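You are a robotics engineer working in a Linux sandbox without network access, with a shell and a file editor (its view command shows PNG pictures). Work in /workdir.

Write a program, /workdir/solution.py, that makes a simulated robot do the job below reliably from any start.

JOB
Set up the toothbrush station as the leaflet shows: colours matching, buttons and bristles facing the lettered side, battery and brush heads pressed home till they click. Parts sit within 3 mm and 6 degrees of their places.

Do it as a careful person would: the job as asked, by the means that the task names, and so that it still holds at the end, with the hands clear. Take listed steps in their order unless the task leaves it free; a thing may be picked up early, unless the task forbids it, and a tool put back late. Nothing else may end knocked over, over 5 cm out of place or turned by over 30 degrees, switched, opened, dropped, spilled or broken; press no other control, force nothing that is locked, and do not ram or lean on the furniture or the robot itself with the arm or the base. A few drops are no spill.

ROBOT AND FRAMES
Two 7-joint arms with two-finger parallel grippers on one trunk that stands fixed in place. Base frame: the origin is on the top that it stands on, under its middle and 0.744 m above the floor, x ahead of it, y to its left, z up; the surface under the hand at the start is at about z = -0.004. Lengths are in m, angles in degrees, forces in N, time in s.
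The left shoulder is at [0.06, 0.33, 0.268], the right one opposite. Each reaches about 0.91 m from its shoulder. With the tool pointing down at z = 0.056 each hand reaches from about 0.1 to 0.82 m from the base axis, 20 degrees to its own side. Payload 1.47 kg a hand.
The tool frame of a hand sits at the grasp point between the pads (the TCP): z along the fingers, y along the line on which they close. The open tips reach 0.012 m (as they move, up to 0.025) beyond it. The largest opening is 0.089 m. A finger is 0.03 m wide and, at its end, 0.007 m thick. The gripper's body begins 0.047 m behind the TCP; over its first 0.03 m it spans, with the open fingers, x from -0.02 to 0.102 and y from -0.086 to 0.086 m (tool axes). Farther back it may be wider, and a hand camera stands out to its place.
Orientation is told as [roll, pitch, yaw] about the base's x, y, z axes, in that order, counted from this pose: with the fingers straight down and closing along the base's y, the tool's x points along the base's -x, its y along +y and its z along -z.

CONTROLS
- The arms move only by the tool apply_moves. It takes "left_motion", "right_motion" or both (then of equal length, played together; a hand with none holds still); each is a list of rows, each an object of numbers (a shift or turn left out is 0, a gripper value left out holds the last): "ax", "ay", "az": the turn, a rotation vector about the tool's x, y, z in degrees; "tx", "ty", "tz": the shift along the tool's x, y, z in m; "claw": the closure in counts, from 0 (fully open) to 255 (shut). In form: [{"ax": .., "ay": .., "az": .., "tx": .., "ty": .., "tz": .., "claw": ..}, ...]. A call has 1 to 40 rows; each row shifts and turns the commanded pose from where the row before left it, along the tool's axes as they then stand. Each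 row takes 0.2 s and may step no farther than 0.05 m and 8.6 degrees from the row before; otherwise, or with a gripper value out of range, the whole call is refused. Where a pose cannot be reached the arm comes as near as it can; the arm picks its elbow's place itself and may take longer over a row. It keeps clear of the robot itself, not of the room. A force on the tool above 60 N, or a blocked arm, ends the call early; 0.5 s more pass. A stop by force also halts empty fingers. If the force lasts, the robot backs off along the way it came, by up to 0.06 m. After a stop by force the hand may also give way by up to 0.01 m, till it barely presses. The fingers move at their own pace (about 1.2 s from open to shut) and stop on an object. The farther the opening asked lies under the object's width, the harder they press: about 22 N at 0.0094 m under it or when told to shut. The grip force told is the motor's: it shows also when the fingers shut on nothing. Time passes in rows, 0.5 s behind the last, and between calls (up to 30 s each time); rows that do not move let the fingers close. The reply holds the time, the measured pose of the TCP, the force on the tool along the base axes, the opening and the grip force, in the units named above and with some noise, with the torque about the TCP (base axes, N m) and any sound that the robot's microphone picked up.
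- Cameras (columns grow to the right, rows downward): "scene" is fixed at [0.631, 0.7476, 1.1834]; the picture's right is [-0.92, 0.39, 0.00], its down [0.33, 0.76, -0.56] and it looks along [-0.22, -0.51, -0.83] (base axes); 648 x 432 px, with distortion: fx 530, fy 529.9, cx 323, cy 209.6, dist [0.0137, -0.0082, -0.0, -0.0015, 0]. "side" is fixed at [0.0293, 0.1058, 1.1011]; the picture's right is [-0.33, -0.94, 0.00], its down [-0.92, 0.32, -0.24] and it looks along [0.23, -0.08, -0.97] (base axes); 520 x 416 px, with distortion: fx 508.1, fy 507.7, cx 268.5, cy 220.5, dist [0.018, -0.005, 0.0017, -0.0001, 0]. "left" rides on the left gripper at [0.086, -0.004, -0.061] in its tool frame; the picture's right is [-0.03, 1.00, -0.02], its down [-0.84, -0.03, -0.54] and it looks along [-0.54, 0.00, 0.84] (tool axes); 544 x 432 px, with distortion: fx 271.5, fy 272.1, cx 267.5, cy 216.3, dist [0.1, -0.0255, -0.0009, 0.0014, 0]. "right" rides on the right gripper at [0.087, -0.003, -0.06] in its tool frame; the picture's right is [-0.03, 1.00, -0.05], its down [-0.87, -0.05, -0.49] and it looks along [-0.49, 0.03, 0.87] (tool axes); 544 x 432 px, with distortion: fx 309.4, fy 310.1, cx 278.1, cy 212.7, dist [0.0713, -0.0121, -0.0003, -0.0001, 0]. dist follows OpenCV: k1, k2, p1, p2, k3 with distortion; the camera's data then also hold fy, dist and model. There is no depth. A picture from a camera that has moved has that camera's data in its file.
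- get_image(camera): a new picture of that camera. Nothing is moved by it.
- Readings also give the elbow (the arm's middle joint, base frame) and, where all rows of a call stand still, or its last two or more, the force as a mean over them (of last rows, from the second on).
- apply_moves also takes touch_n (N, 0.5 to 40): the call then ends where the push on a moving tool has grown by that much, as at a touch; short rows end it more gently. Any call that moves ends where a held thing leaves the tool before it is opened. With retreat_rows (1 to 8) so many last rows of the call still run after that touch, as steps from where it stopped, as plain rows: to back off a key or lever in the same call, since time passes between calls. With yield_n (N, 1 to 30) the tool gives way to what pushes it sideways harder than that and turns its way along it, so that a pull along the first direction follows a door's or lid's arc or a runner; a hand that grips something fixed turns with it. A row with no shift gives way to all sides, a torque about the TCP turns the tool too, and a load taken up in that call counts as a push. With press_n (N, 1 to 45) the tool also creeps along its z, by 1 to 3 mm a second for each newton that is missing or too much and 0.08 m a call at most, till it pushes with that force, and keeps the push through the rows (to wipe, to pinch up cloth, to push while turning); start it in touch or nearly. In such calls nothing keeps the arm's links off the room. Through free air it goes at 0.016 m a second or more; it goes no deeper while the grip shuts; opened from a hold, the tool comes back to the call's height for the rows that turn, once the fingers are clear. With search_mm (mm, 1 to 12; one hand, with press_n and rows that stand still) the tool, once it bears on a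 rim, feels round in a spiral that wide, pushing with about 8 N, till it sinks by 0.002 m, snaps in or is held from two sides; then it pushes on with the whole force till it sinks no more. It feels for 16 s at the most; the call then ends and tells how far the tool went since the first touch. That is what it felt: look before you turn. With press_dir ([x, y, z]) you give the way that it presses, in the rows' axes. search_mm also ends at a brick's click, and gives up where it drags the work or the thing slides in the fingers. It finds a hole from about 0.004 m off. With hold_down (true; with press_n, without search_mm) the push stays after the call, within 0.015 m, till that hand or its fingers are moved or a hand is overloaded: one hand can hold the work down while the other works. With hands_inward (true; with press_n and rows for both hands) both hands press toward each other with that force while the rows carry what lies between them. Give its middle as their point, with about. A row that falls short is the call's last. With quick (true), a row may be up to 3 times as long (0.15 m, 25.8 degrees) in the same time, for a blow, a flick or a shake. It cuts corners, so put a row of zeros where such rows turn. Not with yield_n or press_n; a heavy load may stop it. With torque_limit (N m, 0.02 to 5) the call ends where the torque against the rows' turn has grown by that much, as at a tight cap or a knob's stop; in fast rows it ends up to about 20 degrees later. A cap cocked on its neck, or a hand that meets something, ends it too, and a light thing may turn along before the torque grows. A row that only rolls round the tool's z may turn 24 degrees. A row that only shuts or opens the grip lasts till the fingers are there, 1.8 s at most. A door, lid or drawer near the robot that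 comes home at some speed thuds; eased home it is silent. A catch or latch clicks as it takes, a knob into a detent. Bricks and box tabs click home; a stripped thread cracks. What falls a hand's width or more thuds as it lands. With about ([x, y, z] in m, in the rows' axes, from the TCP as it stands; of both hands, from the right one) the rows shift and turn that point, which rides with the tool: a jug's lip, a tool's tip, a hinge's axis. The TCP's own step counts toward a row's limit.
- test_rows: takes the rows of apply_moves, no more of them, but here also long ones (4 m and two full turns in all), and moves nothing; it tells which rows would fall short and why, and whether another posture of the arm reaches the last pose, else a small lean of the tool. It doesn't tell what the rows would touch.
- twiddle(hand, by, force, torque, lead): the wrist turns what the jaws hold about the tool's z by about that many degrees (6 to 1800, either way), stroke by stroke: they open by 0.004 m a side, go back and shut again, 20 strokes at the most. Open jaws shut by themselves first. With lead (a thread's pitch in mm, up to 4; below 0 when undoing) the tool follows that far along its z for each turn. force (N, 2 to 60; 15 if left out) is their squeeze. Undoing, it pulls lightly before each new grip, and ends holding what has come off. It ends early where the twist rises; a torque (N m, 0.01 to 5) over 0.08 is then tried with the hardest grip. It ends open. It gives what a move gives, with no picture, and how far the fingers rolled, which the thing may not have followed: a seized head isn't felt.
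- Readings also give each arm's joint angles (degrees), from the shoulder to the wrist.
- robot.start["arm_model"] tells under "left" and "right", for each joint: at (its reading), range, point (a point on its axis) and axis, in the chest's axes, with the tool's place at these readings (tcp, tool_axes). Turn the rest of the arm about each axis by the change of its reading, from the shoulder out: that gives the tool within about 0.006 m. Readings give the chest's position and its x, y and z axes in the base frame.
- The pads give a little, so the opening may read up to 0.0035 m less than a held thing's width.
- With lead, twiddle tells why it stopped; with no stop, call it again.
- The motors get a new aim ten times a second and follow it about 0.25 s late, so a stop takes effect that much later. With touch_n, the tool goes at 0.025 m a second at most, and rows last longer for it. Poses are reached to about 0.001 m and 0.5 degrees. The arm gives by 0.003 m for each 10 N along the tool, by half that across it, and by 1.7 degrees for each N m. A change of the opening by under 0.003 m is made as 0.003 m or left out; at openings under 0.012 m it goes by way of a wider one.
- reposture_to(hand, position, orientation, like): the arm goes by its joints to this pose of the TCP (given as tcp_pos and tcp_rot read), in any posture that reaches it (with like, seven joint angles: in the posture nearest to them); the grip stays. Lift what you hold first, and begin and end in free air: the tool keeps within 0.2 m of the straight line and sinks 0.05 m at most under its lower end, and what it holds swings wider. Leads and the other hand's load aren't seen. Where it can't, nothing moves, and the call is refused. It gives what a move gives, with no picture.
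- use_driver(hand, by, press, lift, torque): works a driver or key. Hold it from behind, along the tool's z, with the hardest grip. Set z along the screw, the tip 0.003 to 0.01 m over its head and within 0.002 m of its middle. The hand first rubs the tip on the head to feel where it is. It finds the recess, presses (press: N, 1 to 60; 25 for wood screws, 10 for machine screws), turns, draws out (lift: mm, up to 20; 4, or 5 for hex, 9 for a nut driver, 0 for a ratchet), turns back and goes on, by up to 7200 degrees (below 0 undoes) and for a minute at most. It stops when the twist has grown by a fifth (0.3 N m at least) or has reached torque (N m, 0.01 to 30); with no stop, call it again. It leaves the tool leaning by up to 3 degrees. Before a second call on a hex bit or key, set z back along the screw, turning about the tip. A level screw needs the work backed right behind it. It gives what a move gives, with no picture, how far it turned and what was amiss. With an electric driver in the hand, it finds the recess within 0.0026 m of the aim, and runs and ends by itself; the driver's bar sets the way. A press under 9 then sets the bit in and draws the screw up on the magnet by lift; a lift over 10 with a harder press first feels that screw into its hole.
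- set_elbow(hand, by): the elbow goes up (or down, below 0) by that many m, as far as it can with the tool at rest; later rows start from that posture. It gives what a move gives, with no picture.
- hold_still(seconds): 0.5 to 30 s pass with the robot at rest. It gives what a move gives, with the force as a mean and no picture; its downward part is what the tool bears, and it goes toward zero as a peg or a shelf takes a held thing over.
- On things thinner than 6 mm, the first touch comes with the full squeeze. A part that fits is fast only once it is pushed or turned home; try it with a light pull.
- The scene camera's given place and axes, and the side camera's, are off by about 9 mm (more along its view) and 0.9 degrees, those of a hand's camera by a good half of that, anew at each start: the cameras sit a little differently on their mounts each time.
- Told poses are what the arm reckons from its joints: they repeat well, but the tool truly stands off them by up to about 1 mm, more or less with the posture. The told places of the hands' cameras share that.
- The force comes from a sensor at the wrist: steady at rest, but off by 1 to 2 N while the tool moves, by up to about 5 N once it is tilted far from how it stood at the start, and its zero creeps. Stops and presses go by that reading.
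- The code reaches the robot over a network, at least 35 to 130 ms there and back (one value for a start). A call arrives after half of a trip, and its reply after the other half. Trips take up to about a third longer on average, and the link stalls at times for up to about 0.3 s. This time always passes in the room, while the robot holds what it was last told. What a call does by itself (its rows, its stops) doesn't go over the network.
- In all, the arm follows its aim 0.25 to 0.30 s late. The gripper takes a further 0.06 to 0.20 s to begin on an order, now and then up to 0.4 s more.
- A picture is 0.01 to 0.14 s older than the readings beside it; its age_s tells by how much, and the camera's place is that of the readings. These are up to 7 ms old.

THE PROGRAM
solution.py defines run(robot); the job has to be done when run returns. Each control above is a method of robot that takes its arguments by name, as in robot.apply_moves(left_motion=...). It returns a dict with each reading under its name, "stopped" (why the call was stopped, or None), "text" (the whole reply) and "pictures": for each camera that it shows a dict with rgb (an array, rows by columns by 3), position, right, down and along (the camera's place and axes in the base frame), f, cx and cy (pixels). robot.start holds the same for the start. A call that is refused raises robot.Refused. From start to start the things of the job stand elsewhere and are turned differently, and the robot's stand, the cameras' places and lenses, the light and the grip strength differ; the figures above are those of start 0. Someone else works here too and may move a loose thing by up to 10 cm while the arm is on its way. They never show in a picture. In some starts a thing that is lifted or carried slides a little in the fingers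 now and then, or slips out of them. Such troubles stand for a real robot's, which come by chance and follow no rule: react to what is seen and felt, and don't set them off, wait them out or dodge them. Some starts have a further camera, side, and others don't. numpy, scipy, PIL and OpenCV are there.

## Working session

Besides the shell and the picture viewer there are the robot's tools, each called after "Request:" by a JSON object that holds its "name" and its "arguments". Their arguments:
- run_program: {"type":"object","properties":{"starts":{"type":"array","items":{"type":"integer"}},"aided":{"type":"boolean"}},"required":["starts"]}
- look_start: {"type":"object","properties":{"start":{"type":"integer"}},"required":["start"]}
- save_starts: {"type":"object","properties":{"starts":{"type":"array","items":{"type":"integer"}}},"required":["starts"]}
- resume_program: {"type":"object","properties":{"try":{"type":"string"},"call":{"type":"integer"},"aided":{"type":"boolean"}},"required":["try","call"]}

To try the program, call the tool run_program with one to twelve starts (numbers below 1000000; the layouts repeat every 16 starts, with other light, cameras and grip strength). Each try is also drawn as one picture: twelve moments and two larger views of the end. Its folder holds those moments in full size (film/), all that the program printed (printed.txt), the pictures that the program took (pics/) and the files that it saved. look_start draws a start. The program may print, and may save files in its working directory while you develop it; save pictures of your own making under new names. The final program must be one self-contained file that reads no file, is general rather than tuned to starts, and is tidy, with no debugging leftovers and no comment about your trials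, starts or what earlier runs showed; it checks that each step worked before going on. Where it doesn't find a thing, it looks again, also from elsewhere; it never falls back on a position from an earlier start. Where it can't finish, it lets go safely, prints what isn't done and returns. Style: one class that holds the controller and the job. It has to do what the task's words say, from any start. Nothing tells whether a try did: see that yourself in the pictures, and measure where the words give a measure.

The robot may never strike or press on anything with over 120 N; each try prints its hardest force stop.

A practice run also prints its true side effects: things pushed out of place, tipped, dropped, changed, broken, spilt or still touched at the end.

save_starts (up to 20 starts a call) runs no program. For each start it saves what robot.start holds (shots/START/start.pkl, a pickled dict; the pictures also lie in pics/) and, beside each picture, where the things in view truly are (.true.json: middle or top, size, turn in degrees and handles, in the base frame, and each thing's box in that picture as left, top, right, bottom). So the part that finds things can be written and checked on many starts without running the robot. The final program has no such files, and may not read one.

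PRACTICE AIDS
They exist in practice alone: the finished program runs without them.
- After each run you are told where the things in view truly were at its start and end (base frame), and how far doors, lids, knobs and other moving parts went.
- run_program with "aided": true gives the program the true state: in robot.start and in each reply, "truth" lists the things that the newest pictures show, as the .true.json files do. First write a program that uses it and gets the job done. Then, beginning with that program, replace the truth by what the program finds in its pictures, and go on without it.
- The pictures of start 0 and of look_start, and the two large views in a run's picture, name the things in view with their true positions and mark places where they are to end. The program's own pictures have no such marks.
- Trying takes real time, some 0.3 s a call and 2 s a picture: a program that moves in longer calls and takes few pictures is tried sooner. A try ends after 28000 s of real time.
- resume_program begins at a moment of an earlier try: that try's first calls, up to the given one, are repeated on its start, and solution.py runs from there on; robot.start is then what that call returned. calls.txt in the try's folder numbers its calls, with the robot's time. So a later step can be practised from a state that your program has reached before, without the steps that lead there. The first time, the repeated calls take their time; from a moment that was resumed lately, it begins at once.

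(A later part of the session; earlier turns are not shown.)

```bash
cd /workdir && cat src/e_arm.py src/f_control.py
```

```text
# ---------------------------------------------------------------- hand and arm

WIDEST = 0.0887
PAD = 0.016  # half the width of a finger


def tip_reach(opening):
    """How far the fingertips reach beyond the TCP; they swing on 55 mm links."""
    return 0.0252 - 0.055 + np.sqrt(0.055 ** 2 - (opening / 2 - 0.009) ** 2)


def hand_solids(opening):
    """The fingers and the body of a hand, in its tool frame."""
    g, t = opening / 2 / MM, tip_reach(opening) / MM
    fingers = [block(UNSEEN, (-x, x), (s * (g + near), s * (g + far)), (t - back, t - front))
               for x, near, far, front, back in ((16, 0, 7, 0, 42), (9, 0, 14, 10, 50),
                                                 (15, 0, 19, 39, 62), (8, 15, 33, 50, 72),
                                                 (8, 30, 50, 60, 92)) for s in (-1, 1)]
    body = [block(UNSEEN, (-27, 27), (-52, 52), (-110, -46)),
            block(UNSEEN, (-59, -25), (-17, 17), (-120, -81)),
            block(UNSEEN, (68, 114), (-19, 19), (-100, -56)),
            block(UNSEEN, (30, 80), (-12, 12), (-125, -88)),
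            block(UNSEEN, (-44, 44), (-50, 50), (-290, -85))]
    return fingers, body


def hand_balls(opening):
    """Balls that fill a hand: their middles, their radii and which belong to the fingers."""
    fingers, body = hand_solids(opening)
    rows = []
    for solid in fingers + body:
        radius = solid.half.min() if solid is body[-1] else min(solid.half.min(), 0.013)
        axes = [np.linspace(-h, h, int(np.ceil(1.15 * h / radius)) + 1) for h in solid.half - radius]
        rows += [(*(solid.at + middle), radius, any(solid is f for f in fingers))
                 for middle in itertools.product(*axes)]
    rows = np.array(rows)
    return rows[:, :3], rows[:, 3], rows[:, 4] > 0


def make_arm(start, hand):
    model = start["arm_model"][hand]
    chest = shift(*start["chest position"])
    chest[:3, :3] = np.transpose(start["chest axes"])
    tool = shift(*model["tcp"])
    tool[:3, :3] = np.transpose(model["tool_axes"])
    return Record(side=SIDES[hand], at=np.array(model["at"]), range=np.array(model["range"]),
                  points=apply(chest, model["point"]), tool=chest @ tool,
                  axes=unit(np.array(model["axis"]) @ chest[:3, :3].T))


def arm_frames(arm, joints):
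    """The joints' axes and points and the tool's pose, for rows of joint angles."""
    frame = np.tile(np.eye(4), (len(joints), 1, 1))
    axes, points = [], []
    for axis, point, angles in zip(arm.axes, arm.points, np.radians(joints - arm.at).T):
        axes.append(frame[:, :3, :3] @ axis)
        points.append(frame[:, :3, :3] @ point + frame[:, :3, 3])
        step = np.tile(np.eye(4), (len(joints), 1, 1))
        step[:, :3, :3] = Rotation.from_rotvec(np.outer(angles, axis)).as_matrix()
        step[:, :3, 3] = point - step[:, :3, :3] @ point
        frame = frame @ step
    return np.stack(axes, 1), np.stack(points, 1), frame @ arm.tool


def postures(arm, poses):
    """Joint angles with the elbow on top for tool poses, the joints' points and the misses."""
    bearing = heading((poses[:, :3, 3] - 0.25 * poses[:, :3, 2] - arm.points[0]).T)
    joints = np.tile([0.0, -30, 0, 120, 0, 80, 0], (len(poses), 1))
    joints[:, 0] = -arm.side * bearing
    joints[:, 6] = arm.side * wrap(heading(poses[:, :3, 1].T) + 90 - bearing)
    for index in range(20):
        axes, points, tools = arm_frames(arm, joints)
        turns = Rotation.from_matrix(poses[:, :3, :3] @ tools[:, :3, :3].transpose(0, 2, 1))
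        error = np.hstack([poses[:, :3, 3] - tools[:, :3, 3], 0.3 * turns.as_rotvec()])
        rates = np.dstack([np.cross(axes, tools[:, None, :3, 3] - points), 0.3 * axes])
        if index == 10:
            joints[:, 6] = wrap(joints[:, 6])
        wish = joints * [1, 1, 0, 1, 1, 1, 1]
        wish[:, 6] = wish[:, 6].clip(*(arm.range[6] + [10, -10]))
        pull = np.where(wish != joints, 0.05 * (index >= 10), 0.0)
        pull[:, 2] = 2e-4
        step = np.linalg.solve(rates @ rates.transpose(0, 2, 1) + (pull + 3e-4)[..., None] * np.eye(7),
                               rates @ error[..., None] + (pull * np.radians(wish - joints))[..., None])
        joints += np.degrees(step[..., 0] / np.maximum(1, np.abs(step).max(1) / 0.45))
    return joints, points, np.linalg.norm(error, axis=1)


def shortfall(gaps_left, wished):
    """The cost of a gap: none from the wished size on, and forbidding where there is none."""
    return 4 * np.clip(1 - gaps_left / wished, 0, None) ** 2 + 20 * (gaps_left < 0)


def room_left(room, points, radii):
    return room.tree.query(points, distance_upper_bound=0.12)[0].clip(max=0.12) - radii


def hand_cost(room, poses, opening, finger_gap=0.008):
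    """How tight it is for a hand at each of some poses."""
    middles, radii, is_finger = hand_balls(opening)
    points = middles @ poses[:, :3, :3].transpose(0, 2, 1) + poses[:, None, :3, 3]
    free = room_left(room, points, radii)
    above = np.minimum(free, points[..., 2] - radii - room.level)
    return shortfall(free[:, is_finger].min(1), finger_gap) + shortfall(above[:, ~is_finger].min(1), 0.03)


def arm_cost(room, arm, poses):
    """How awkward each of some poses is for the arm."""
    joints, points, miss = postures(arm, poses)
    forearm = np.stack([points[:, 3] + t * (points[:, 4] - points[:, 3]) for t in (0, 0.5, 0.75, 1)], 1)
    free = np.minimum(room_left(room, forearm, 0.052), forearm[..., 2] - 0.06 - room.level).min(1)
    spare = np.minimum(joints - arm.range[:, 0], arm.range[:, 1] - joints).min(1)
    bent = np.minimum(joints[:, 5] - 2, 160 - joints[:, 5])
    return (shortfall(free, 0.035) + shortfall(spare - 2, 20) / 2 + shortfall(bent, 25) / 2
            + shortfall(joints[:, 3] - 12, 30) + (joints[:, 2] / 40) ** 2 + (joints[:, 4] / 70) ** 2
            + 30 * (miss > 0.006))


def work_cost(room, arm, poses, opening):
    """The cost of working at each of some poses, with the way up from there."""
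    poses = np.array(poses)
    above = raised(poses, 0.04)
    away = np.array([gate(pose, pose[2, 3] + 0.08) for pose in above])
    return (np.max([hand_cost(room, p, opening) for p in (poses, above, away)], axis=0)
            + np.maximum(arm_cost(room, arm, poses), arm_cost(room, arm, away)))


def gate(pose, height, pull=0.0):
    """The pose from which a hand comes down: higher, drawn back and nearer the table's middle."""
    rise = max(0.0, height - pose[2, 3])
    across = pull * unit(np.array([0.38, 0.6 * pose[1, 3]]) - pose[:2, 3])
    return shift(*(across - pose[:2, 2] * min(rise, 0.1)), rise) @ pose


def swing(arm, first, last, spin):
    """Poses that lead round the shoulder from one pose to another, turning by about spin."""
    yaw = heading(last[:3, 1]) - heading(first[:3, 1])
    yaw = spin + wrap(yaw - spin)
    tilt = untwist(inverse(first) @ turn("z", -yaw) @ last)
    start, end = (np.array([np.hypot(*p[:2]), heading(p), p[2]])
                  for p in (first[:3, 3] - arm.points[0], last[:3, 3] - arm.points[0]))
    length = np.linalg.norm((end - start) * [1, np.radians(max(start[0], end[0])), 1])
    count = int(max(length / 0.044, np.hypot(yaw, np.degrees(np.linalg.norm(tilt[3:]))) / 7.9)) + 1
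    poses = []
    for t in np.arange(1, count + 1) / count:
        radius, bearing, z = start + t * (end - start)
        poses.append(placed(turn("z", t * yaw) @ first @ twist(t * tilt),
                            arm.points[0] + around(np.radians(bearing), radius, z)))
    return poses


def rows_through(poses):
    steps = [untwist(inverse(first) @ second) for first, second in zip(poses, poses[1:])]
    return [dict(zip(("tx", "ty", "tz", "ax", "ay", "az"), map(float, (*s[:3], *np.degrees(s[3:])))))
            for s in steps]


def grasps(thing, scale, hold):
    """Ways to take a thing where it is, with the fingertips at this height on it."""
    points = apply(thing.pose, thing.skin * scale)
    floor = points[:, 2].min()
    if lean(thing.pose) < 45:
        spot = apply(thing.pose, UP * hold * scale)
        yaws = heading(thing.pose[:3, 1]) + np.array(thing.spins)
    else:
        spot = apply(thing.pose, UP * max(0.8 * hold, thing.skin[:, 2].max() / 2) * scale)
        spot[2] = max(floor + 0.003, spot[2] - 0.008)
        front = thing.pose[:3, 2 if lean(thing.pose) < 135 else 1]
        yaws = heading(front) + np.array(SQUARE if thing.spins == SQUARE else (0, 180))
    for yaw in yaws:
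        local = apply(inverse(shift(*spot) @ turn("z", yaw)), points)
        width = np.ptp(local[(np.abs(local[:, 0]) < PAD) & (local[:, 2] > -0.003), 1])
        for pitch in (0, -15, 15, -30, 30, -40, 42) if width < WIDEST - 0.009 else ():
            tool = tool_pose(spot, yaw, pitch)
            slope = tool[2, 0]
            lack = floor + 0.0015 + PAD * abs(slope) - spot[2]
            aside = np.clip(lack / max(abs(slope), 0.01), 0, 0.009) * np.sign(pitch * 1.0)
            tool = raised(tool @ shift(x=aside), max(0, lack - aside * slope))
            yield Record(tool=tool @ shift(z=-tip_reach(width)), width=width, pitch=pitch,
                         spin=wrap(yaw - heading(thing.pose[:3, 1])))


# ---------------------------------------------------------------- the robot at work

class StationSetup:
    """The controller and the job. A step that goes wrong raises RuntimeError and is tried anew."""

    def __init__(self, robot):
        self.robot, self.reading = robot, robot.start
        self.hands = {}
        for name in SIDES:
            self.hand = self.hands[name] = Record(name=name, arm=make_arm(robot.start, name),
                                                  correction=np.eye(4))
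            self.hand.aim = self.tool()
            self.hand.mount = inverse(self.tool()) @ camera_pose(robot.start["pictures"][name])
        self.base = Record(name="base", solids=BASE + SEAT_WALLS, pose=None, done=True,
                           skin=skin(BASE + SEAT_WALLS, 5 * MM))
        self.parts = make_parts()
        self.things = {thing.name: thing for thing in (self.base, *self.parts)}
        self.scale, self.level = 1.0, 0.0
        self.heights = np.zeros(GROUND.shape[:2])
        self.trunk = skin(TRUNK, 0.01)
        self.load = None
        self.out_of_reach = []

    # ------------------------------------------------------------ moving and sensing

    def read(self, name):
        return np.array(self.reading[f"{self.hand.name}_{name}"], float)

    def tool(self):
        pose = shift(*self.read("tcp_pos"))
        pose[:3, :3] = Rotation.from_euler("xyz", self.read("tcp_rot"), degrees=True).as_matrix()
        return pose @ turn("y", 180)

    def opening(self):
        return float(self.read("gripper_width").clip(0, WIDEST))

    def play(self, rows, **options):
        self.reading = self.robot.apply_moves(**{f"{self.hand.name}_motion": rows}, **options)

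    def arrived(self, goal):
        """Tells whether the last move got to its goal, and keeps track of the commanded pose."""
        there = not self.reading["stopped"] and np.all(np.less(apart(goal, self.tool()), (0.003, 2)))
        self.hand.aim = goal @ twist((0.4 if there else 1.0) * untwist(inverse(goal) @ self.tool()))
        if self.load and self.opening() < 0.5 * self.load.width:
            self.load = None
            raise RuntimeError("it slipped out of the fingers")
        return not self.reading["stopped"] and apart(goal, self.tool())[0] < 0.008

    def follow(self, poses, **options):
        """Moves through poses; tells whether it got to the last one."""
        rows = rows_through([self.hand.aim, *stepped([self.hand.aim, *poses], 0.048, 8.4)])
        for first in range(0, len(rows), 40):
            self.play(rows[first:first + 40], **options)
            if self.reading["stopped"]:
                break
        return self.arrived(poses[-1])

    def go(self, *poses, **options):
        if not self.follow(poses, **options):
            raise RuntimeError("the hand was stopped on its way")

    def reposture(self, goal):
        angles = Rotation.from_matrix((goal @ turn("y", 180))[:3, :3]).as_euler("xyz", degrees=True)
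        like = postures(self.hand.arm, goal[None])[0][0].clip(*self.hand.arm.range.T)
        self.reading = self.robot.reposture_to(hand=self.hand.name, position=goal[:3, 3].tolist(),
                                               orientation=angles.tolist(), like=like.tolist())
        if not self.arrived(goal):
            raise RuntimeError("the arm was stopped on its way")

    def trial(self, poses):
        """What the robot says to a way through poses, without moving."""
        poses = poses[::-1][::len(poses) // 40 + 1][::-1]
        rows = rows_through([self.hand.aim, *poses])
        return self.robot.test_rows(**{f"{self.hand.name}_motion": rows})["text"]

    def grip(self, opening):
        opening = min(opening, WIDEST)
        if opening == 0 or abs(opening - self.opening()) > 0.002:
            self.play([{"claw": int(round(255 * (1 - opening / WIDEST)))}])

    def look(self):
        name = self.hand.name
        view = make_view(self.robot.get_image(camera=name)["pictures"][name], name)
        view.pose, view.tool, view.clear = view.told @ self.hand.correction, self.tool(), view.frame.copy()
        fingers, body = hand_solids(self.opening())
        for solid in fingers + body[:1]:
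            blank(view, view.clear, apply(view.tool, skin([solid], 1)), 3 if self.level else 20)
        keep_view(self, view)
        return view

    # ------------------------------------------------------------ finding ways

    def cloud(self, thing):
        return apply(thing.pose, thing.skin * self.scale)

    def others(self, *skipped):
        """The things whose places are known, without the load and the skipped ones."""
        skipped = [thing.name for thing in skipped] + ([self.load.thing.name] if self.load else [])
        return [t for t in self.things.values() if t.pose is not None and t.name not in skipped]

    def room(self, *skipped):
        """What the working hand has to keep clear of."""
        heights, ground = self.heights[::3, ::3], GROUND[::3, ::3]
        clouds = [self.trunk, *map(self.cloud, self.others(*skipped))]
        for z in np.arange(0, heights.max(), 0.015):
            clouds.append(np.c_[ground[heights > z], heights[heights > z] - z + self.level])
        for hand in self.hands.values():
            if hand is not self.hand:
                clouds.append(apply(self.parking(hand), skin(sum(hand_solids(WIDEST), []), 0.02)))
        return Record(tree=cKDTree(np.vstack(clouds)), level=self.level)

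    @staticmethod
    def parking(hand):
        return tool_pose((0.28, 0.52 * hand.arm.side, 0.38), -90 * hand.arm.side)

    def park(self):
        if apart(self.hand.aim, self.parking(self.hand))[0] > 0.01:
            self.travel(self.parking(self.hand))

    def use(self, name):
        """Parks the working hand if the other one is wanted."""
        if name != self.hand.name:
            self.park()
            self.hand = self.hands[name]

    def ceiling(self, way):
        """The height of the tool at which it and its load pass over all parts near a way."""
        points = skin(sum(hand_solids(self.opening()), []), 1)
        if self.load:
            points = np.vstack([points, apply(self.load.pose, self.load.thing.skin * self.scale)])
        hang = -min((points @ pose[2, :3]).min() for pose in way)
        track = cKDTree([pose[:2, 3] for pose in way])
        tops = [self.cloud(thing)[:, 2].max() for thing in self.others()
                if track.query(self.cloud(thing)[::9, :2])[0].min() < 0.15]
        return max(tops + [self.level + 0.02]) + 0.025 + hang

    def travel(self, goal, beyond=()):
        """Goes up, across and down to a pose, in a posture that also reaches the poses beyond."""
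        start, arm, room = self.hand.aim, self.hand.arm, self.room()
        joints = self.read("joint angles")
        usual, wanted = postures(arm, np.array([start, goal]))[0]
        spin = arm.side * (wanted - joints) @ [-1, 0, -1, 0, 0, 0, 1]
        lowest, best = self.ceiling([start, *swing(arm, start, goal, spin)]), None
        for extra, pull in itertools.product((0, 0.05, 0.1, 0.17, 0.25), (0, 0.06, 0.12)):
            gates = [gate(pose, lowest + extra, pull) for pose in (start, goal)]
            across = [gates[0], *swing(arm, *gates, spin)]
            legs = stepped([start, gates[0]], 0.02, 9) + stepped([goal, gates[1]], 0.02, 9)
            cost = (3 * extra + 4 * pull + hand_cost(room, np.array(legs), self.opening()).max()
                    + hand_cost(room, np.array(across), self.opening(), 0.025).max()
                    + self.load_cost(room, across + legs))
            if best is None or cost < best[0]:
                best = cost, gates, across
        cost, gates, across = best
        note("travel", round(cost, 1), gates[0][2, 3].round(3), "drift", np.abs(usual - joints).max().round(), "spin", round(spin))
        if np.abs(usual - joints).max() < 30 and "short" not in self.trial([*across, goal, *beyond]):
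            return self.go(*across, goal)
        self.go(gates[0], raised(gates[0], 0.05))
        self.reposture(raised(gates[1], 0.05))
        if "short" in self.trial([gates[1], goal, *beyond]):
            self.out_of_reach.append([goal, *beyond][-1])
            raise RuntimeError("the arm does not reach it")
        self.go(gates[1], goal)

    def load_cost(self, room, poses):
        if not self.load:
            return 0.0
        points = apply(self.load.pose, self.load.thing.skin[::5] * self.scale)
        return shortfall(min(room_left(room, apply(pose, points), 0.003).min() for pose in poses), 0.01)

    def reach_cost(self, poses):
        """Rules out poses like those that the arm has failed to reach."""
        cost = np.zeros(len(poses))
        for failed in self.out_of_reach:
            change = np.abs(np.array(poses) - failed)
            cost += 30 * ((change[:, :3, 3].max(1) < 0.02) & (change[:, :3, :3].max((1, 2)) < 0.12))
        return cost

    def first_reachable(self, options):
        """The cheapest of some options whose poses the robot agrees to."""
        for option in sorted(options, key=lambda option: option.cost)[:25]:
            if option.cost + self.reach_cost(option.poses).sum() < 20:
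                refused = [pose for pose in option.poses if "no clear posture" in self.trial([pose])]
                self.out_of_reach += refused
                if not refused:
                    return option
        return None
```

```bash
cd /workdir && cat src/g_seeing.py src/h_job.py; cat dev/hooks.py dev/build.py
```

```text
    # ------------------------------------------------------------ seeing

    def viewing(self, point, far, yaw, tilt):
        """The pose of the tool whose camera sees a point from so far, tilted off the vertical."""
        pose = tool_pose((0, 0, 0), yaw, 28 - tilt)
        sight = self.hand.mount[:3, 3] + far * turn("y", -28)[:3, 2]
        return placed(pose, point - apply(pose, sight))

    def look_at(self, point, far, yaw, tilt, thing=None):
        """A view of a point from as near to the wanted place as there is room for."""
        self.grip(WIDEST)
        options = np.array(list(itertools.product(
            far + np.array([0, 0.06, 0.13, 0.22]), yaw + np.arange(-180, 180, 20),
            {tilt, max(tilt - 15, 0), max(tilt - 30, 0), tilt + 15})))
        poses = np.array([self.viewing(point, *option) for option in options])
        room = self.room()
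        cost = (np.sum(((options - (far, yaw, tilt)) / (0.12, 60, 22)) ** 2, 1) + self.reach_cost(poses)
                + hand_cost(room, poses, WIDEST, 0.045) + arm_cost(room, self.hand.arm, poses))
        if thing:
            eyes = (poses @ self.hand.mount)[:, None, :3, 3]
            rays = point + unit(eyes - point) * np.arange(0.03, 0.2, 0.01)[:, None]
            hiding = self.room(thing, self.base, self.things[thing.carrier])
            cost += 3 * ramp(room_left(hiding, rays, 0).min(1), 0.018, 0.006)
        self.travel(poses[cost.argmin()])
        return self.look()

    def fit(self, views, thing, pose, spread, pivot=None, yaw=0.0):
        """Fits a thing to what the others leave in sight; the spread's axes are turned by yaw."""
        frame, solids, cleared = turn("z", yaw), thing.solids, []
        carrier = self.things[getattr(thing, "carrier", "base")]
        if thing is not self.base and apart(pose, self.seat_of(thing, pose))[0] < 0.005:
            solids = solids + [altered(s, at=s.at - thing.seat, backdrop=True) for s in carrier.solids]
        for view in views:
            clear, eye = view.clear.copy(), view.pose[:2, 3]
            for other in self.others(thing, carrier, self.base):
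                if thing is self.base or np.hypot(*other.pose[:2, 3] - eye) < np.hypot(*pose[:2, 3] - eye) + 0.005:
                    blank(view, clear, self.cloud(other), 2)
            if self.load and self.load.thing is not thing:
                blank(view, clear, apply(view.tool @ self.load.pose, self.load.thing.skin * self.scale), 3)
            cleared.append(altered(view, clear=clear, pose=inverse(frame) @ view.pose))
        pivot = thing.skin.mean(0) * self.scale if pivot is None else pivot
        fit = fit_pose(cleared, solids, inverse(frame) @ pose, self.scale, spread, pivot)
        keep_fit(self, views, thing, solids, pose, frame @ fit.pose, fit)
        return altered(fit, pose=frame @ fit.pose)

    def overview(self, offset):
        """Views of the whole table, from places that are shifted by an offset."""
        views = []
        for name in sorted(SIDES, key=lambda name: name != self.hand.name):
            self.use(name)
            self.grip(WIDEST)
            side = SIDES[name]
            for x, y in ((0.24, 0.47), (0.5, 0.45), (0.5, 0.16), (0.21, 0.16)):
                point = np.array([x + abs(offset), (y + offset) * side, 0])
                self.travel(self.viewing(point, 0.47, -90 * side, 0))
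                views.append(self.look())
        return views

    def calibrate_on_base(self, views):
        """Finds the base, the kit's size, the table's height and the cameras' true mounts."""
        pose = find_base(views)
        if pose is None:
            raise RuntimeError("the station base is not in sight")
        for name in sorted(SIDES, key=lambda name: name != self.hand.name):
            self.use(name)
            for yaw, tilt in ((-100, 28), (-180, 8), (-260, 28)):
                views.append(self.look_at(pose[:3, 3], 0.34 / np.cos(np.radians(tilt)),
                                          yaw * SIDES[name], tilt))
        result = calibrate(views, pose, 0.96, {name: np.eye(4) for name in SIDES})
        note("calibration", result.pose[:3, 3], heading(result.pose[:3, 0]).round(1), round(result.scale, 4), round(result.quality, 2), [(c[:3, 3] * 1000).round(1) for c in result.corrections.values()])
        if result.quality < 0.5:
            raise RuntimeError("the station base is not seen clearly")
        self.base.pose, self.scale, self.level = result.pose, result.scale, result.pose[2, 3]
        for name, correction in result.corrections.items():
            self.hands[name].correction = correction

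    def search(self, thing, views, region):
        """The best sighting of a part in a region, or None."""
        taken = [self.trunk[self.trunk[:, 2] < 0.02], *map(self.cloud, self.others(thing))]
        region = region & ~footprint(np.vstack(taken), 0.45 * np.ptp(thing.skin[:, :2], axis=0).mean())
        best, most = None, thing.least
        for index, (rotation, lift) in enumerate(thing.rests):
            for fit in sightings(views, thing, self.scale, region, self.level + lift * self.scale, rotation):
                merit = fit.quality + fit.vote - 0.05 * (index > 0)
                if merit > most:
                    best, most = fit.pose, merit
            if most > thing.least + 0.2:
                break
        note("search", thing.name, round(most, 2), show(best))
        return best

    def survey(self, offset=0.0):
        """Looks over the table for the base, the parts and whatever else stands there."""
        views = self.overview(offset)
        if self.base.pose is None:
            self.calibrate_on_base(views)
        robot = footprint(self.trunk[self.trunk[:, 2] < 0.02], 0.05)
        self.heights = clutter(views, self.level, robot | footprint(self.cloud(self.base), 0.01))
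        loose = [thing for thing in self.parts if not thing.done]
        for thing in loose:
            thing.pose = None
        for thing in sorted(loose, key=lambda thing: thing.least):
            thing.pose = self.search(thing, views, gaps(self.heights < 0.02) < 0.02)
        known = footprint(np.vstack([self.cloud(thing) for thing in self.others()]), 0.012)
        self.heights = clutter(views, self.level, robot | known)
        keep_map(self)

    def close_views(self, thing):
        """Two near views of a part, from its front if it has one."""
        middle = apply(thing.pose, thing.skin.mean(0) * self.scale)
        far = 0.15 + 0.55 * thing.skin[:, 2].max()
        yaw = heading(-self.hand.aim[:3, 0])
        if len(thing.twins) == 1 and lean(thing.pose) < 45:
            yaws = heading(thing.pose[:3, 1]) + np.array([-35, 35])
        elif thing.mark and thing.mark[2][2] and lean(thing.pose) > 45:
            yaws = heading(thing.pose[:3, 2]) + np.array([0, 180])
        else:
            yaws = [yaw, yaw - 60 * np.sign(self.read("joint angles")[6]) * self.hand.arm.side]
        return [self.look_at(middle, far, wanted, 35, thing)
                for wanted in sorted(yaws, key=lambda wanted: abs(wrap(wanted - yaw)))]

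    def locate(self, thing):
        """Finds a loose part from near by, even if it has been moved a little."""
        for _ in range(3):
            if thing.pose is None:
                break
            self.use(self.hand_for(thing))
            before = thing.pose
            near = footprint(self.cloud(thing), 0.14) & (gaps(self.heights < 0.02) < 0.02)
            thing.pose = self.search(thing, self.close_views(thing), near)
            if thing.pose is not None and np.hypot(*(self.cloud(thing).mean(0) - apply(
                    before, thing.skin.mean(0) * self.scale))[:2]) < 0.03:
                return
        raise RuntimeError("it is not in sight")

    def hand_for(self, thing):
        return self.hand.name if abs(thing.pose[1, 3]) < 0.1 else "left" if thing.pose[1, 3] > 0 else "right"

    # ------------------------------------------------------------ choosing grasps

    def seat_of(self, thing, near):
        """The pose in which a part is home; of several, the one most like a given pose."""
        return min(self.seats(thing), key=lambda pose: -np.sum(pose[:3, :3] * near[:3, :3]))

    def seats(self, thing):
        place = apply(self.things[thing.carrier].pose, thing.seat * self.scale)
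        return [placed(self.base.pose, place) @ turn("z", spin) for spin in thing.twins]

    def picks(self, thing, room):
        """The grasps for which there is room, the best first."""
        picks = []
        for (rank, hold), play in itertools.product(enumerate(thing.holds), (0.018, 0.009)):
            options = list(grasps(thing, self.scale, hold))
            for width in {round(grasp.width, 2) for grasp in options}:
                group = [grasp for grasp in options if round(grasp.width, 2) == width]
                opening = min(group[0].width + play, WIDEST)
                costs = work_cost(room, self.hand.arm, [grasp.tool for grasp in group], opening)
                for grasp, cost in zip(group, costs):
                    blind = 1.5 * ramp(abs(grasp.spin), 25, 75) * (len(thing.twins) == 1)
                    cost += blind + (grasp.pitch / 25) ** 2 + 0.6 * rank + 20 * width - 50 * (play - 0.018)
                    picks.append(altered(grasp, opening=opening, cost=cost))
        return sorted((pick for pick in picks if pick.cost < 20), key=lambda pick: pick.cost)

    def moves(self, thing, room, picks, goals):
        """Each pick paired with each goal of the part, with their cost."""
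        moves = []
        for opening in {round(pick.opening, 3) for pick in picks}:
            pairs = [(pick, goal) for pick in picks if round(pick.opening, 3) == opening for goal in goals]
            tools = [goal @ inverse(thing.pose) @ pick.tool for pick, goal in pairs]
            fair = [i for i, tool in enumerate(tools) if lean(tool) > 117 and abs(tool[2, 1]) < 0.2]
            if fair:
                costs = work_cost(room, self.hand.arm, [tools[i] for i in fair], pairs[0][0].width + 0.009)
                moves += [altered(pairs[i][0], goal=pairs[i][1], poses=[pairs[i][0].tool, tools[i]],
                                  cost=pairs[i][0].cost + cost) for i, cost in zip(fair, costs)]
        return moves

    def free_spots(self, room):
        """Places on the table with much room round them, in good reach of the working hand."""
        grid = GROUND[::8, ::8].reshape(-1, 2)
        grid = grid[(grid[:, 0] > 0.14) & (grid[:, 0] < 0.6) & (np.abs(grid[:, 1]) < 0.5)]
        free = room_left(room, np.c_[grid, np.full(len(grid), self.level + 0.015)], 0)
        merit = free - 0.15 * np.abs(np.linalg.norm(grid - self.hand.arm.points[0, :2], axis=1) - 0.32)
        merit[free < 0.055] = -1
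        places = []
        while len(places) < 6 and merit.max() > -1:
            places.append((*grid[merit.argmax()], self.level))
            merit[np.linalg.norm(grid - places[-1][:2], axis=1) < 0.09] = -1
        return places

    def plan(self, thing):
        """The next move of a part: into its seat, else onto its foot, else into the open."""
        room = self.room(thing)
        picks = self.picks(thing, room)
        tipped = lean(thing.pose)
        rotations = [placed(thing.pose, (0, 0, 0))]
        if tipped < 45:
            seats = self.seats(thing)
            moves = self.moves(thing, self.room(thing, *([] if thing.carrier == "base" else [self.things[thing.carrier]])),
                               picks[:500 // len(seats)], seats)
            move = self.first_reachable(moves)
            if move:
                return altered(move, home=True)
        else:
            axis = unit(np.cross(thing.pose[:3, 2], UP)) if tipped < 135 else thing.pose[:3, 0]
            angle = np.radians(tipped if tipped < 135 else 90)
            rotations.insert(0, twist(np.r_[0, 0, 0, angle * axis]) @ rotations[0])
        for rotation in rotations:
            change = rotation @ inverse(thing.pose)
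            able = [pick for pick in picks if lean(change @ pick.tool) > 117 and abs((change @ pick.tool)[2, 1]) < 0.2]
            goals = [resting(thing, turn("z", yaw) @ rotation, self.scale, spot)
                     for spot in self.free_spots(room) for yaw in range(0, 360, 20)]
            move = self.first_reachable(self.moves(thing, room, able[:6], goals))
            if move and (move.cost < 12 or rotation is rotations[-1]):
                return altered(move, home=False)
        raise RuntimeError("there is no room to take it")

    # ------------------------------------------------------------ handling parts

    def take(self, thing, move):
        """Grips a part after a last look at it, and lifts it."""
        tips = apply(move.tool, UP * tip_reach(move.width))
        rise = self.cloud(thing)[:, 2].max() - tips[2] + 0.02
        self.grip(move.opening)
        self.travel(raised(move.tool, rise), [move.tool])
        turning = 3 * (thing.twins != ALL_ROUND or lean(thing.pose) > 45)
        fit = self.fit([self.look()], thing, thing.pose, (1.5, 1.5, 0, 0, 0, turning))
        if fit.quality < 0.25:
            raise RuntimeError("it is no longer there")
        tool = fit.pose @ inverse(thing.pose) @ move.tool
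        thing.pose = fit.pose
        self.go(raised(tool, rise - 0.008), tool, touch_n=6)
        self.grip(0)
        note("gripped", round(move.width, 4), self.opening())
        if not -0.007 < self.opening() - move.width < 0.004:
            raise RuntimeError("the fingers did not close on it")
        pose = inverse(self.tool()) @ thing.pose
        pose = shift(y=-apply(pose, UP * thing.holds[0] * self.scale)[1]) @ pose
        self.load = Record(thing=thing, pose=pose, width=self.opening(), rise=rise)
        seated = apart(thing.pose, self.seat_of(thing, thing.pose))[0] < 0.008
        self.go(raised(self.hand.aim, 0.03 + seated * thing.entry))

    def let_go(self):
        """Opens the fingers a little and draws them up from the part."""
        load, self.load = self.load, None
        load.thing.pose = self.tool() @ load.pose
        self.grip(load.width + 0.013)
        self.go(raised(self.hand.aim, load.rise))

    def set_down(self, goal):
        """Puts the load on the table, in a given pose."""
        tool = goal @ inverse(self.load.pose)
        self.travel(raised(tool, 0.025), [tool])
        self.follow([raised(tool, -0.004)], touch_n=2.5)
        self.let_go()

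    def align(self, thing):
        """Looks at the load and at its seat; returns the pose of the tool that seats it."""
        view, carrier = self.look(), self.things[thing.carrier]
        yaw = heading(view.tool[:3, 1]) - 90
        pads = apply(inverse(self.load.pose), UP * 0.015)
        held = self.fit([view], thing, view.tool @ self.load.pose,
                        (1.5, 1, 1, 0.3, 1.5, 3 * (thing.twins != ALL_ROUND)), pads, yaw)
        if held.quality > 0.15:
            self.load.pose = inverse(view.tool) @ held.pose
        spread = (2, 2, 0, 0, 0, 0.5) if carrier is self.base else (1.5, 1.5, 0, 0.3, 0.3, 2)
        under = self.fit([view], carrier, carrier.pose, spread, thing.seat * self.scale)
        if under.quality < 0.25 and under.share > 0.1:
            raise RuntimeError("its seat has moved")
        carrier.pose = under.pose
        return self.seat_of(thing, held.pose) @ inverse(self.load.pose)

    def press(self, force, rows=8, **options):
        """Pushes straight down; tells whether something clicked."""
        self.play([{"tx": 0.0}] * rows, press_n=force, press_dir=(-self.hand.aim[2, :3]).tolist(), **options)
        self.hand.aim = self.tool()
        return "click" in self.reading["text"]

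    def insert(self, thing, goal):
        """Brings the load over its seat and lowers it in."""
        hover = thing.entry * self.scale + 0.009
        tool = goal @ inverse(self.load.pose)
        self.travel(raised(tool, hover), [tool])
        for _ in range(4):
            tool = self.align(thing)
            if apart(raised(tool, hover), self.tool())[0] > 0.0025:
                self.go(raised(tool, hover))
                tool = self.align(thing)
            self.go(raised(tool, hover - 0.005))
            self.follow([raised(tool, -0.003)], touch_n=3)
            note("GAP", thing.name, ((self.tool() - tool)[:3, 3] * 1000).round(1))
            if self.tool()[2, 3] - tool[2, 3] > 0.004:
                self.press(8, search_mm=3)
                note("GAP2", thing.name, ((self.tool() - tool)[:3, 3] * 1000).round(1), self.reading["text"][:300])
            if self.tool()[2, 3] - tool[2, 3] < 0.007:
                if thing.clicks:
                    for force in (10, 20, 30, 44):
                        clicked = self.press(force)
                        note("PRESS", force, clicked, ((self.tool() - tool)[:3, 3] * 1000).round(1))
                        if clicked:
                            break
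                return self.let_go()
            self.go(raised(self.hand.aim, 0.008), raised(tool, hover))
        raise RuntimeError("it does not go in")

    def sits_right(self, thing):
        """Looks whether a part is in its seat and turned the right way."""
        carrier = self.things[thing.carrier]
        thing.pose = self.seat_of(thing, thing.pose)
        views = self.close_views(thing)
        self.base.pose = self.fit(views, self.base, self.base.pose, (2, 2, 0, 0, 0, 0.5)).pose
        fit = self.fit(views, thing, self.seat_of(thing, thing.pose),
                       (1.5, 1.5, 1.5, 1, 1, 8 * (thing.twins != ALL_ROUND)))
        thing.pose = fit.pose
        off, turned = apart(fit.pose, self.seat_of(thing, fit.pose))
        note("CHECK", thing.name, round(fit.quality, 2), ((fit.pose - self.seat_of(thing, fit.pose))[:3, 3] * 1000).round(1), round(turned, 1))
        return True

    def install(self, thing):
        for _ in range(4):
            self.locate(thing)
            move = self.plan(thing)
            note("PLAN", thing.name, "home" if move.home else "aside", "cost", round(move.cost, 1), "pitch", move.pitch, "spin", round(move.spin), "open", round(move.opening, 3), show(move.goal))
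            self.take(thing, move)
            if move.home:
                self.insert(thing, move.goal)
                thing.done = self.sits_right(thing)
                return
            self.set_down(move.goal)

    def run(self):
        for self.hand in self.hands.values():
            self.go(gate(self.hand.aim, 0.4))
            self.reposture(self.parking(self.hand))
        self.survey()
        for thing in self.parts:
            self.install(thing)
        self.park()


def run(robot):
    StationSetup(robot).run()


# ---- development hooks
import pickle as _pickle, time as _time, traceback as _tb
np.set_printoptions(precision=4, suppress=True, linewidth=220)
_LOG = open("log.txt", "w"); _D = dict(views=[], fits=[], maps=[]); _S = Record(t=0, n=0, truth={}, last=None, t0=_time.time())
def note(*a):
    print(f"[{_S.n} {_S.t:.0f}]", *a, file=_LOG, flush=True)
def show(p):
    return None if p is None else f"{p[:3, 3].round(4)} yaw {heading(p[:3, 0]):.1f} lean {lean(p):.1f}"
def keep_view(job, view):
    view.index = len(_D["views"])
    p = dict(_S.last["pictures"][view.hand]); p["rgb"] = cv2.imencode(".png", np.asarray(p["rgb"], np.uint8))[1]
    _D["views"].append(dict(picture=p, hand=view.hand, pose=view.pose, tool=view.tool, width=job.opening(), call=_S.n, truth=_S.last.get("truth"), clear=np.packbits(view.clear > 0)))
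    for x in _S.last.get("truth") or []:
        old = _S.truth.setdefault(x["name"], [])
        if not any(np.abs(np.array(x["centre"]) - o["centre"]).max() < 0.0015 and abs(wrap(x["yaw"] - o["yaw"])) < 2 for o in old[-8 if "head" in x["name"] or "bin" in x["name"] else -1:]):
            old.append(x); note("   truth", x["name"], x["centre"], x["yaw"], x["tilt"])
def keep_fit(job, views, thing, solids, before, after, fit):
    _D["fits"].append(dict(views=[v.index for v in views], name=thing.name, solids=[vars(s) for s in solids], before=before, pose=after, quality=fit.quality, scale=job.scale))
    d = untwist(inverse(before) @ after)
    note("  fit", len(_D["fits"]) - 1, thing.name, [v.index for v in views], f"q {fit.quality:.2f} sh {fit.share:.2f}", "d", ((after - before)[:3, 3] * 1000).round(1), np.degrees(d[3:]).round(1), show(after))
def keep_map(job):
    _D["maps"].append(dict(heights=job.heights.astype(np.float16), level=job.level, scale=job.scale, call=_S.n, poses={k: t.pose for k, t in job.things.items()}, corrections={k: h.correction for k, h in job.hands.items()}))
class _Spy:
    def __init__(s, r): s.r = r; s.start = r.start; s.Refused = r.Refused
    def __getattr__(s, name):
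        def call(**k):
            _S.n += 1
            try: o = getattr(s.r, name)(**k)
            except s.r.Refused as e:
                note("REFUSED", name, e); raise
            _S.last = o; _S.t = o.get("time", _S.t)
            if name == "test_rows":
                if "short" in o["text"]: note("   test", o["text"][:200])
            elif name != "get_image":
                h = k.get("hand") or ("left" if "left_motion" in k else "right")
                extra = {a: b for a, b in o.items() if not a.startswith(("left_", "right_", "chest")) and a not in ("text", "time", "truth", "pictures", "arm_model") and b}
                note("    .", name[:5], h[0], len(k.get(h + "_motion", [])), {a: b for a, b in k.items() if a in ("touch_n", "press_n", "search_mm", "yield_n")} or "", o[h + "_tcp_pos"], o[h + "_tcp_rot"], "F", o[h + "_wrist_force"], "w", o[h + "_gripper_width"], "q", np.round(o[h + "_joint angles"]).astype(int), str(extra)[:400] if extra else "")
            return o
        return call
def run(robot):
    job = StationSetup(_Spy(robot))
    try: job.run()
    except Exception:
        note("CRASH", _tb.format_exc()); raise
    finally:
        note("END real", round(_time.time() - _S.t0), "cpu", round(_time.process_time()), "undone", [t.name for t in job.parts if not t.done])
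        _pickle.dump(_D, open("data.pkl", "wb"))
import glob,sys,re
s=''.join(open(f).read() for f in sorted(glob.glob('/workdir/src/[a-y]_*.py')))
if len(sys.argv)>1 and sys.argv[1]=='final':
    s=''.join(l for l in s.splitlines(True) if not re.match(r'\s*(note|keep_\w+)\(',l))
else: s+=open('/workdir/dev/hooks.py').read()
compile(s,'solution.py','exec');open('/workdir/solution.py','w').write(s);print(s.count('\n'),'lines')
```

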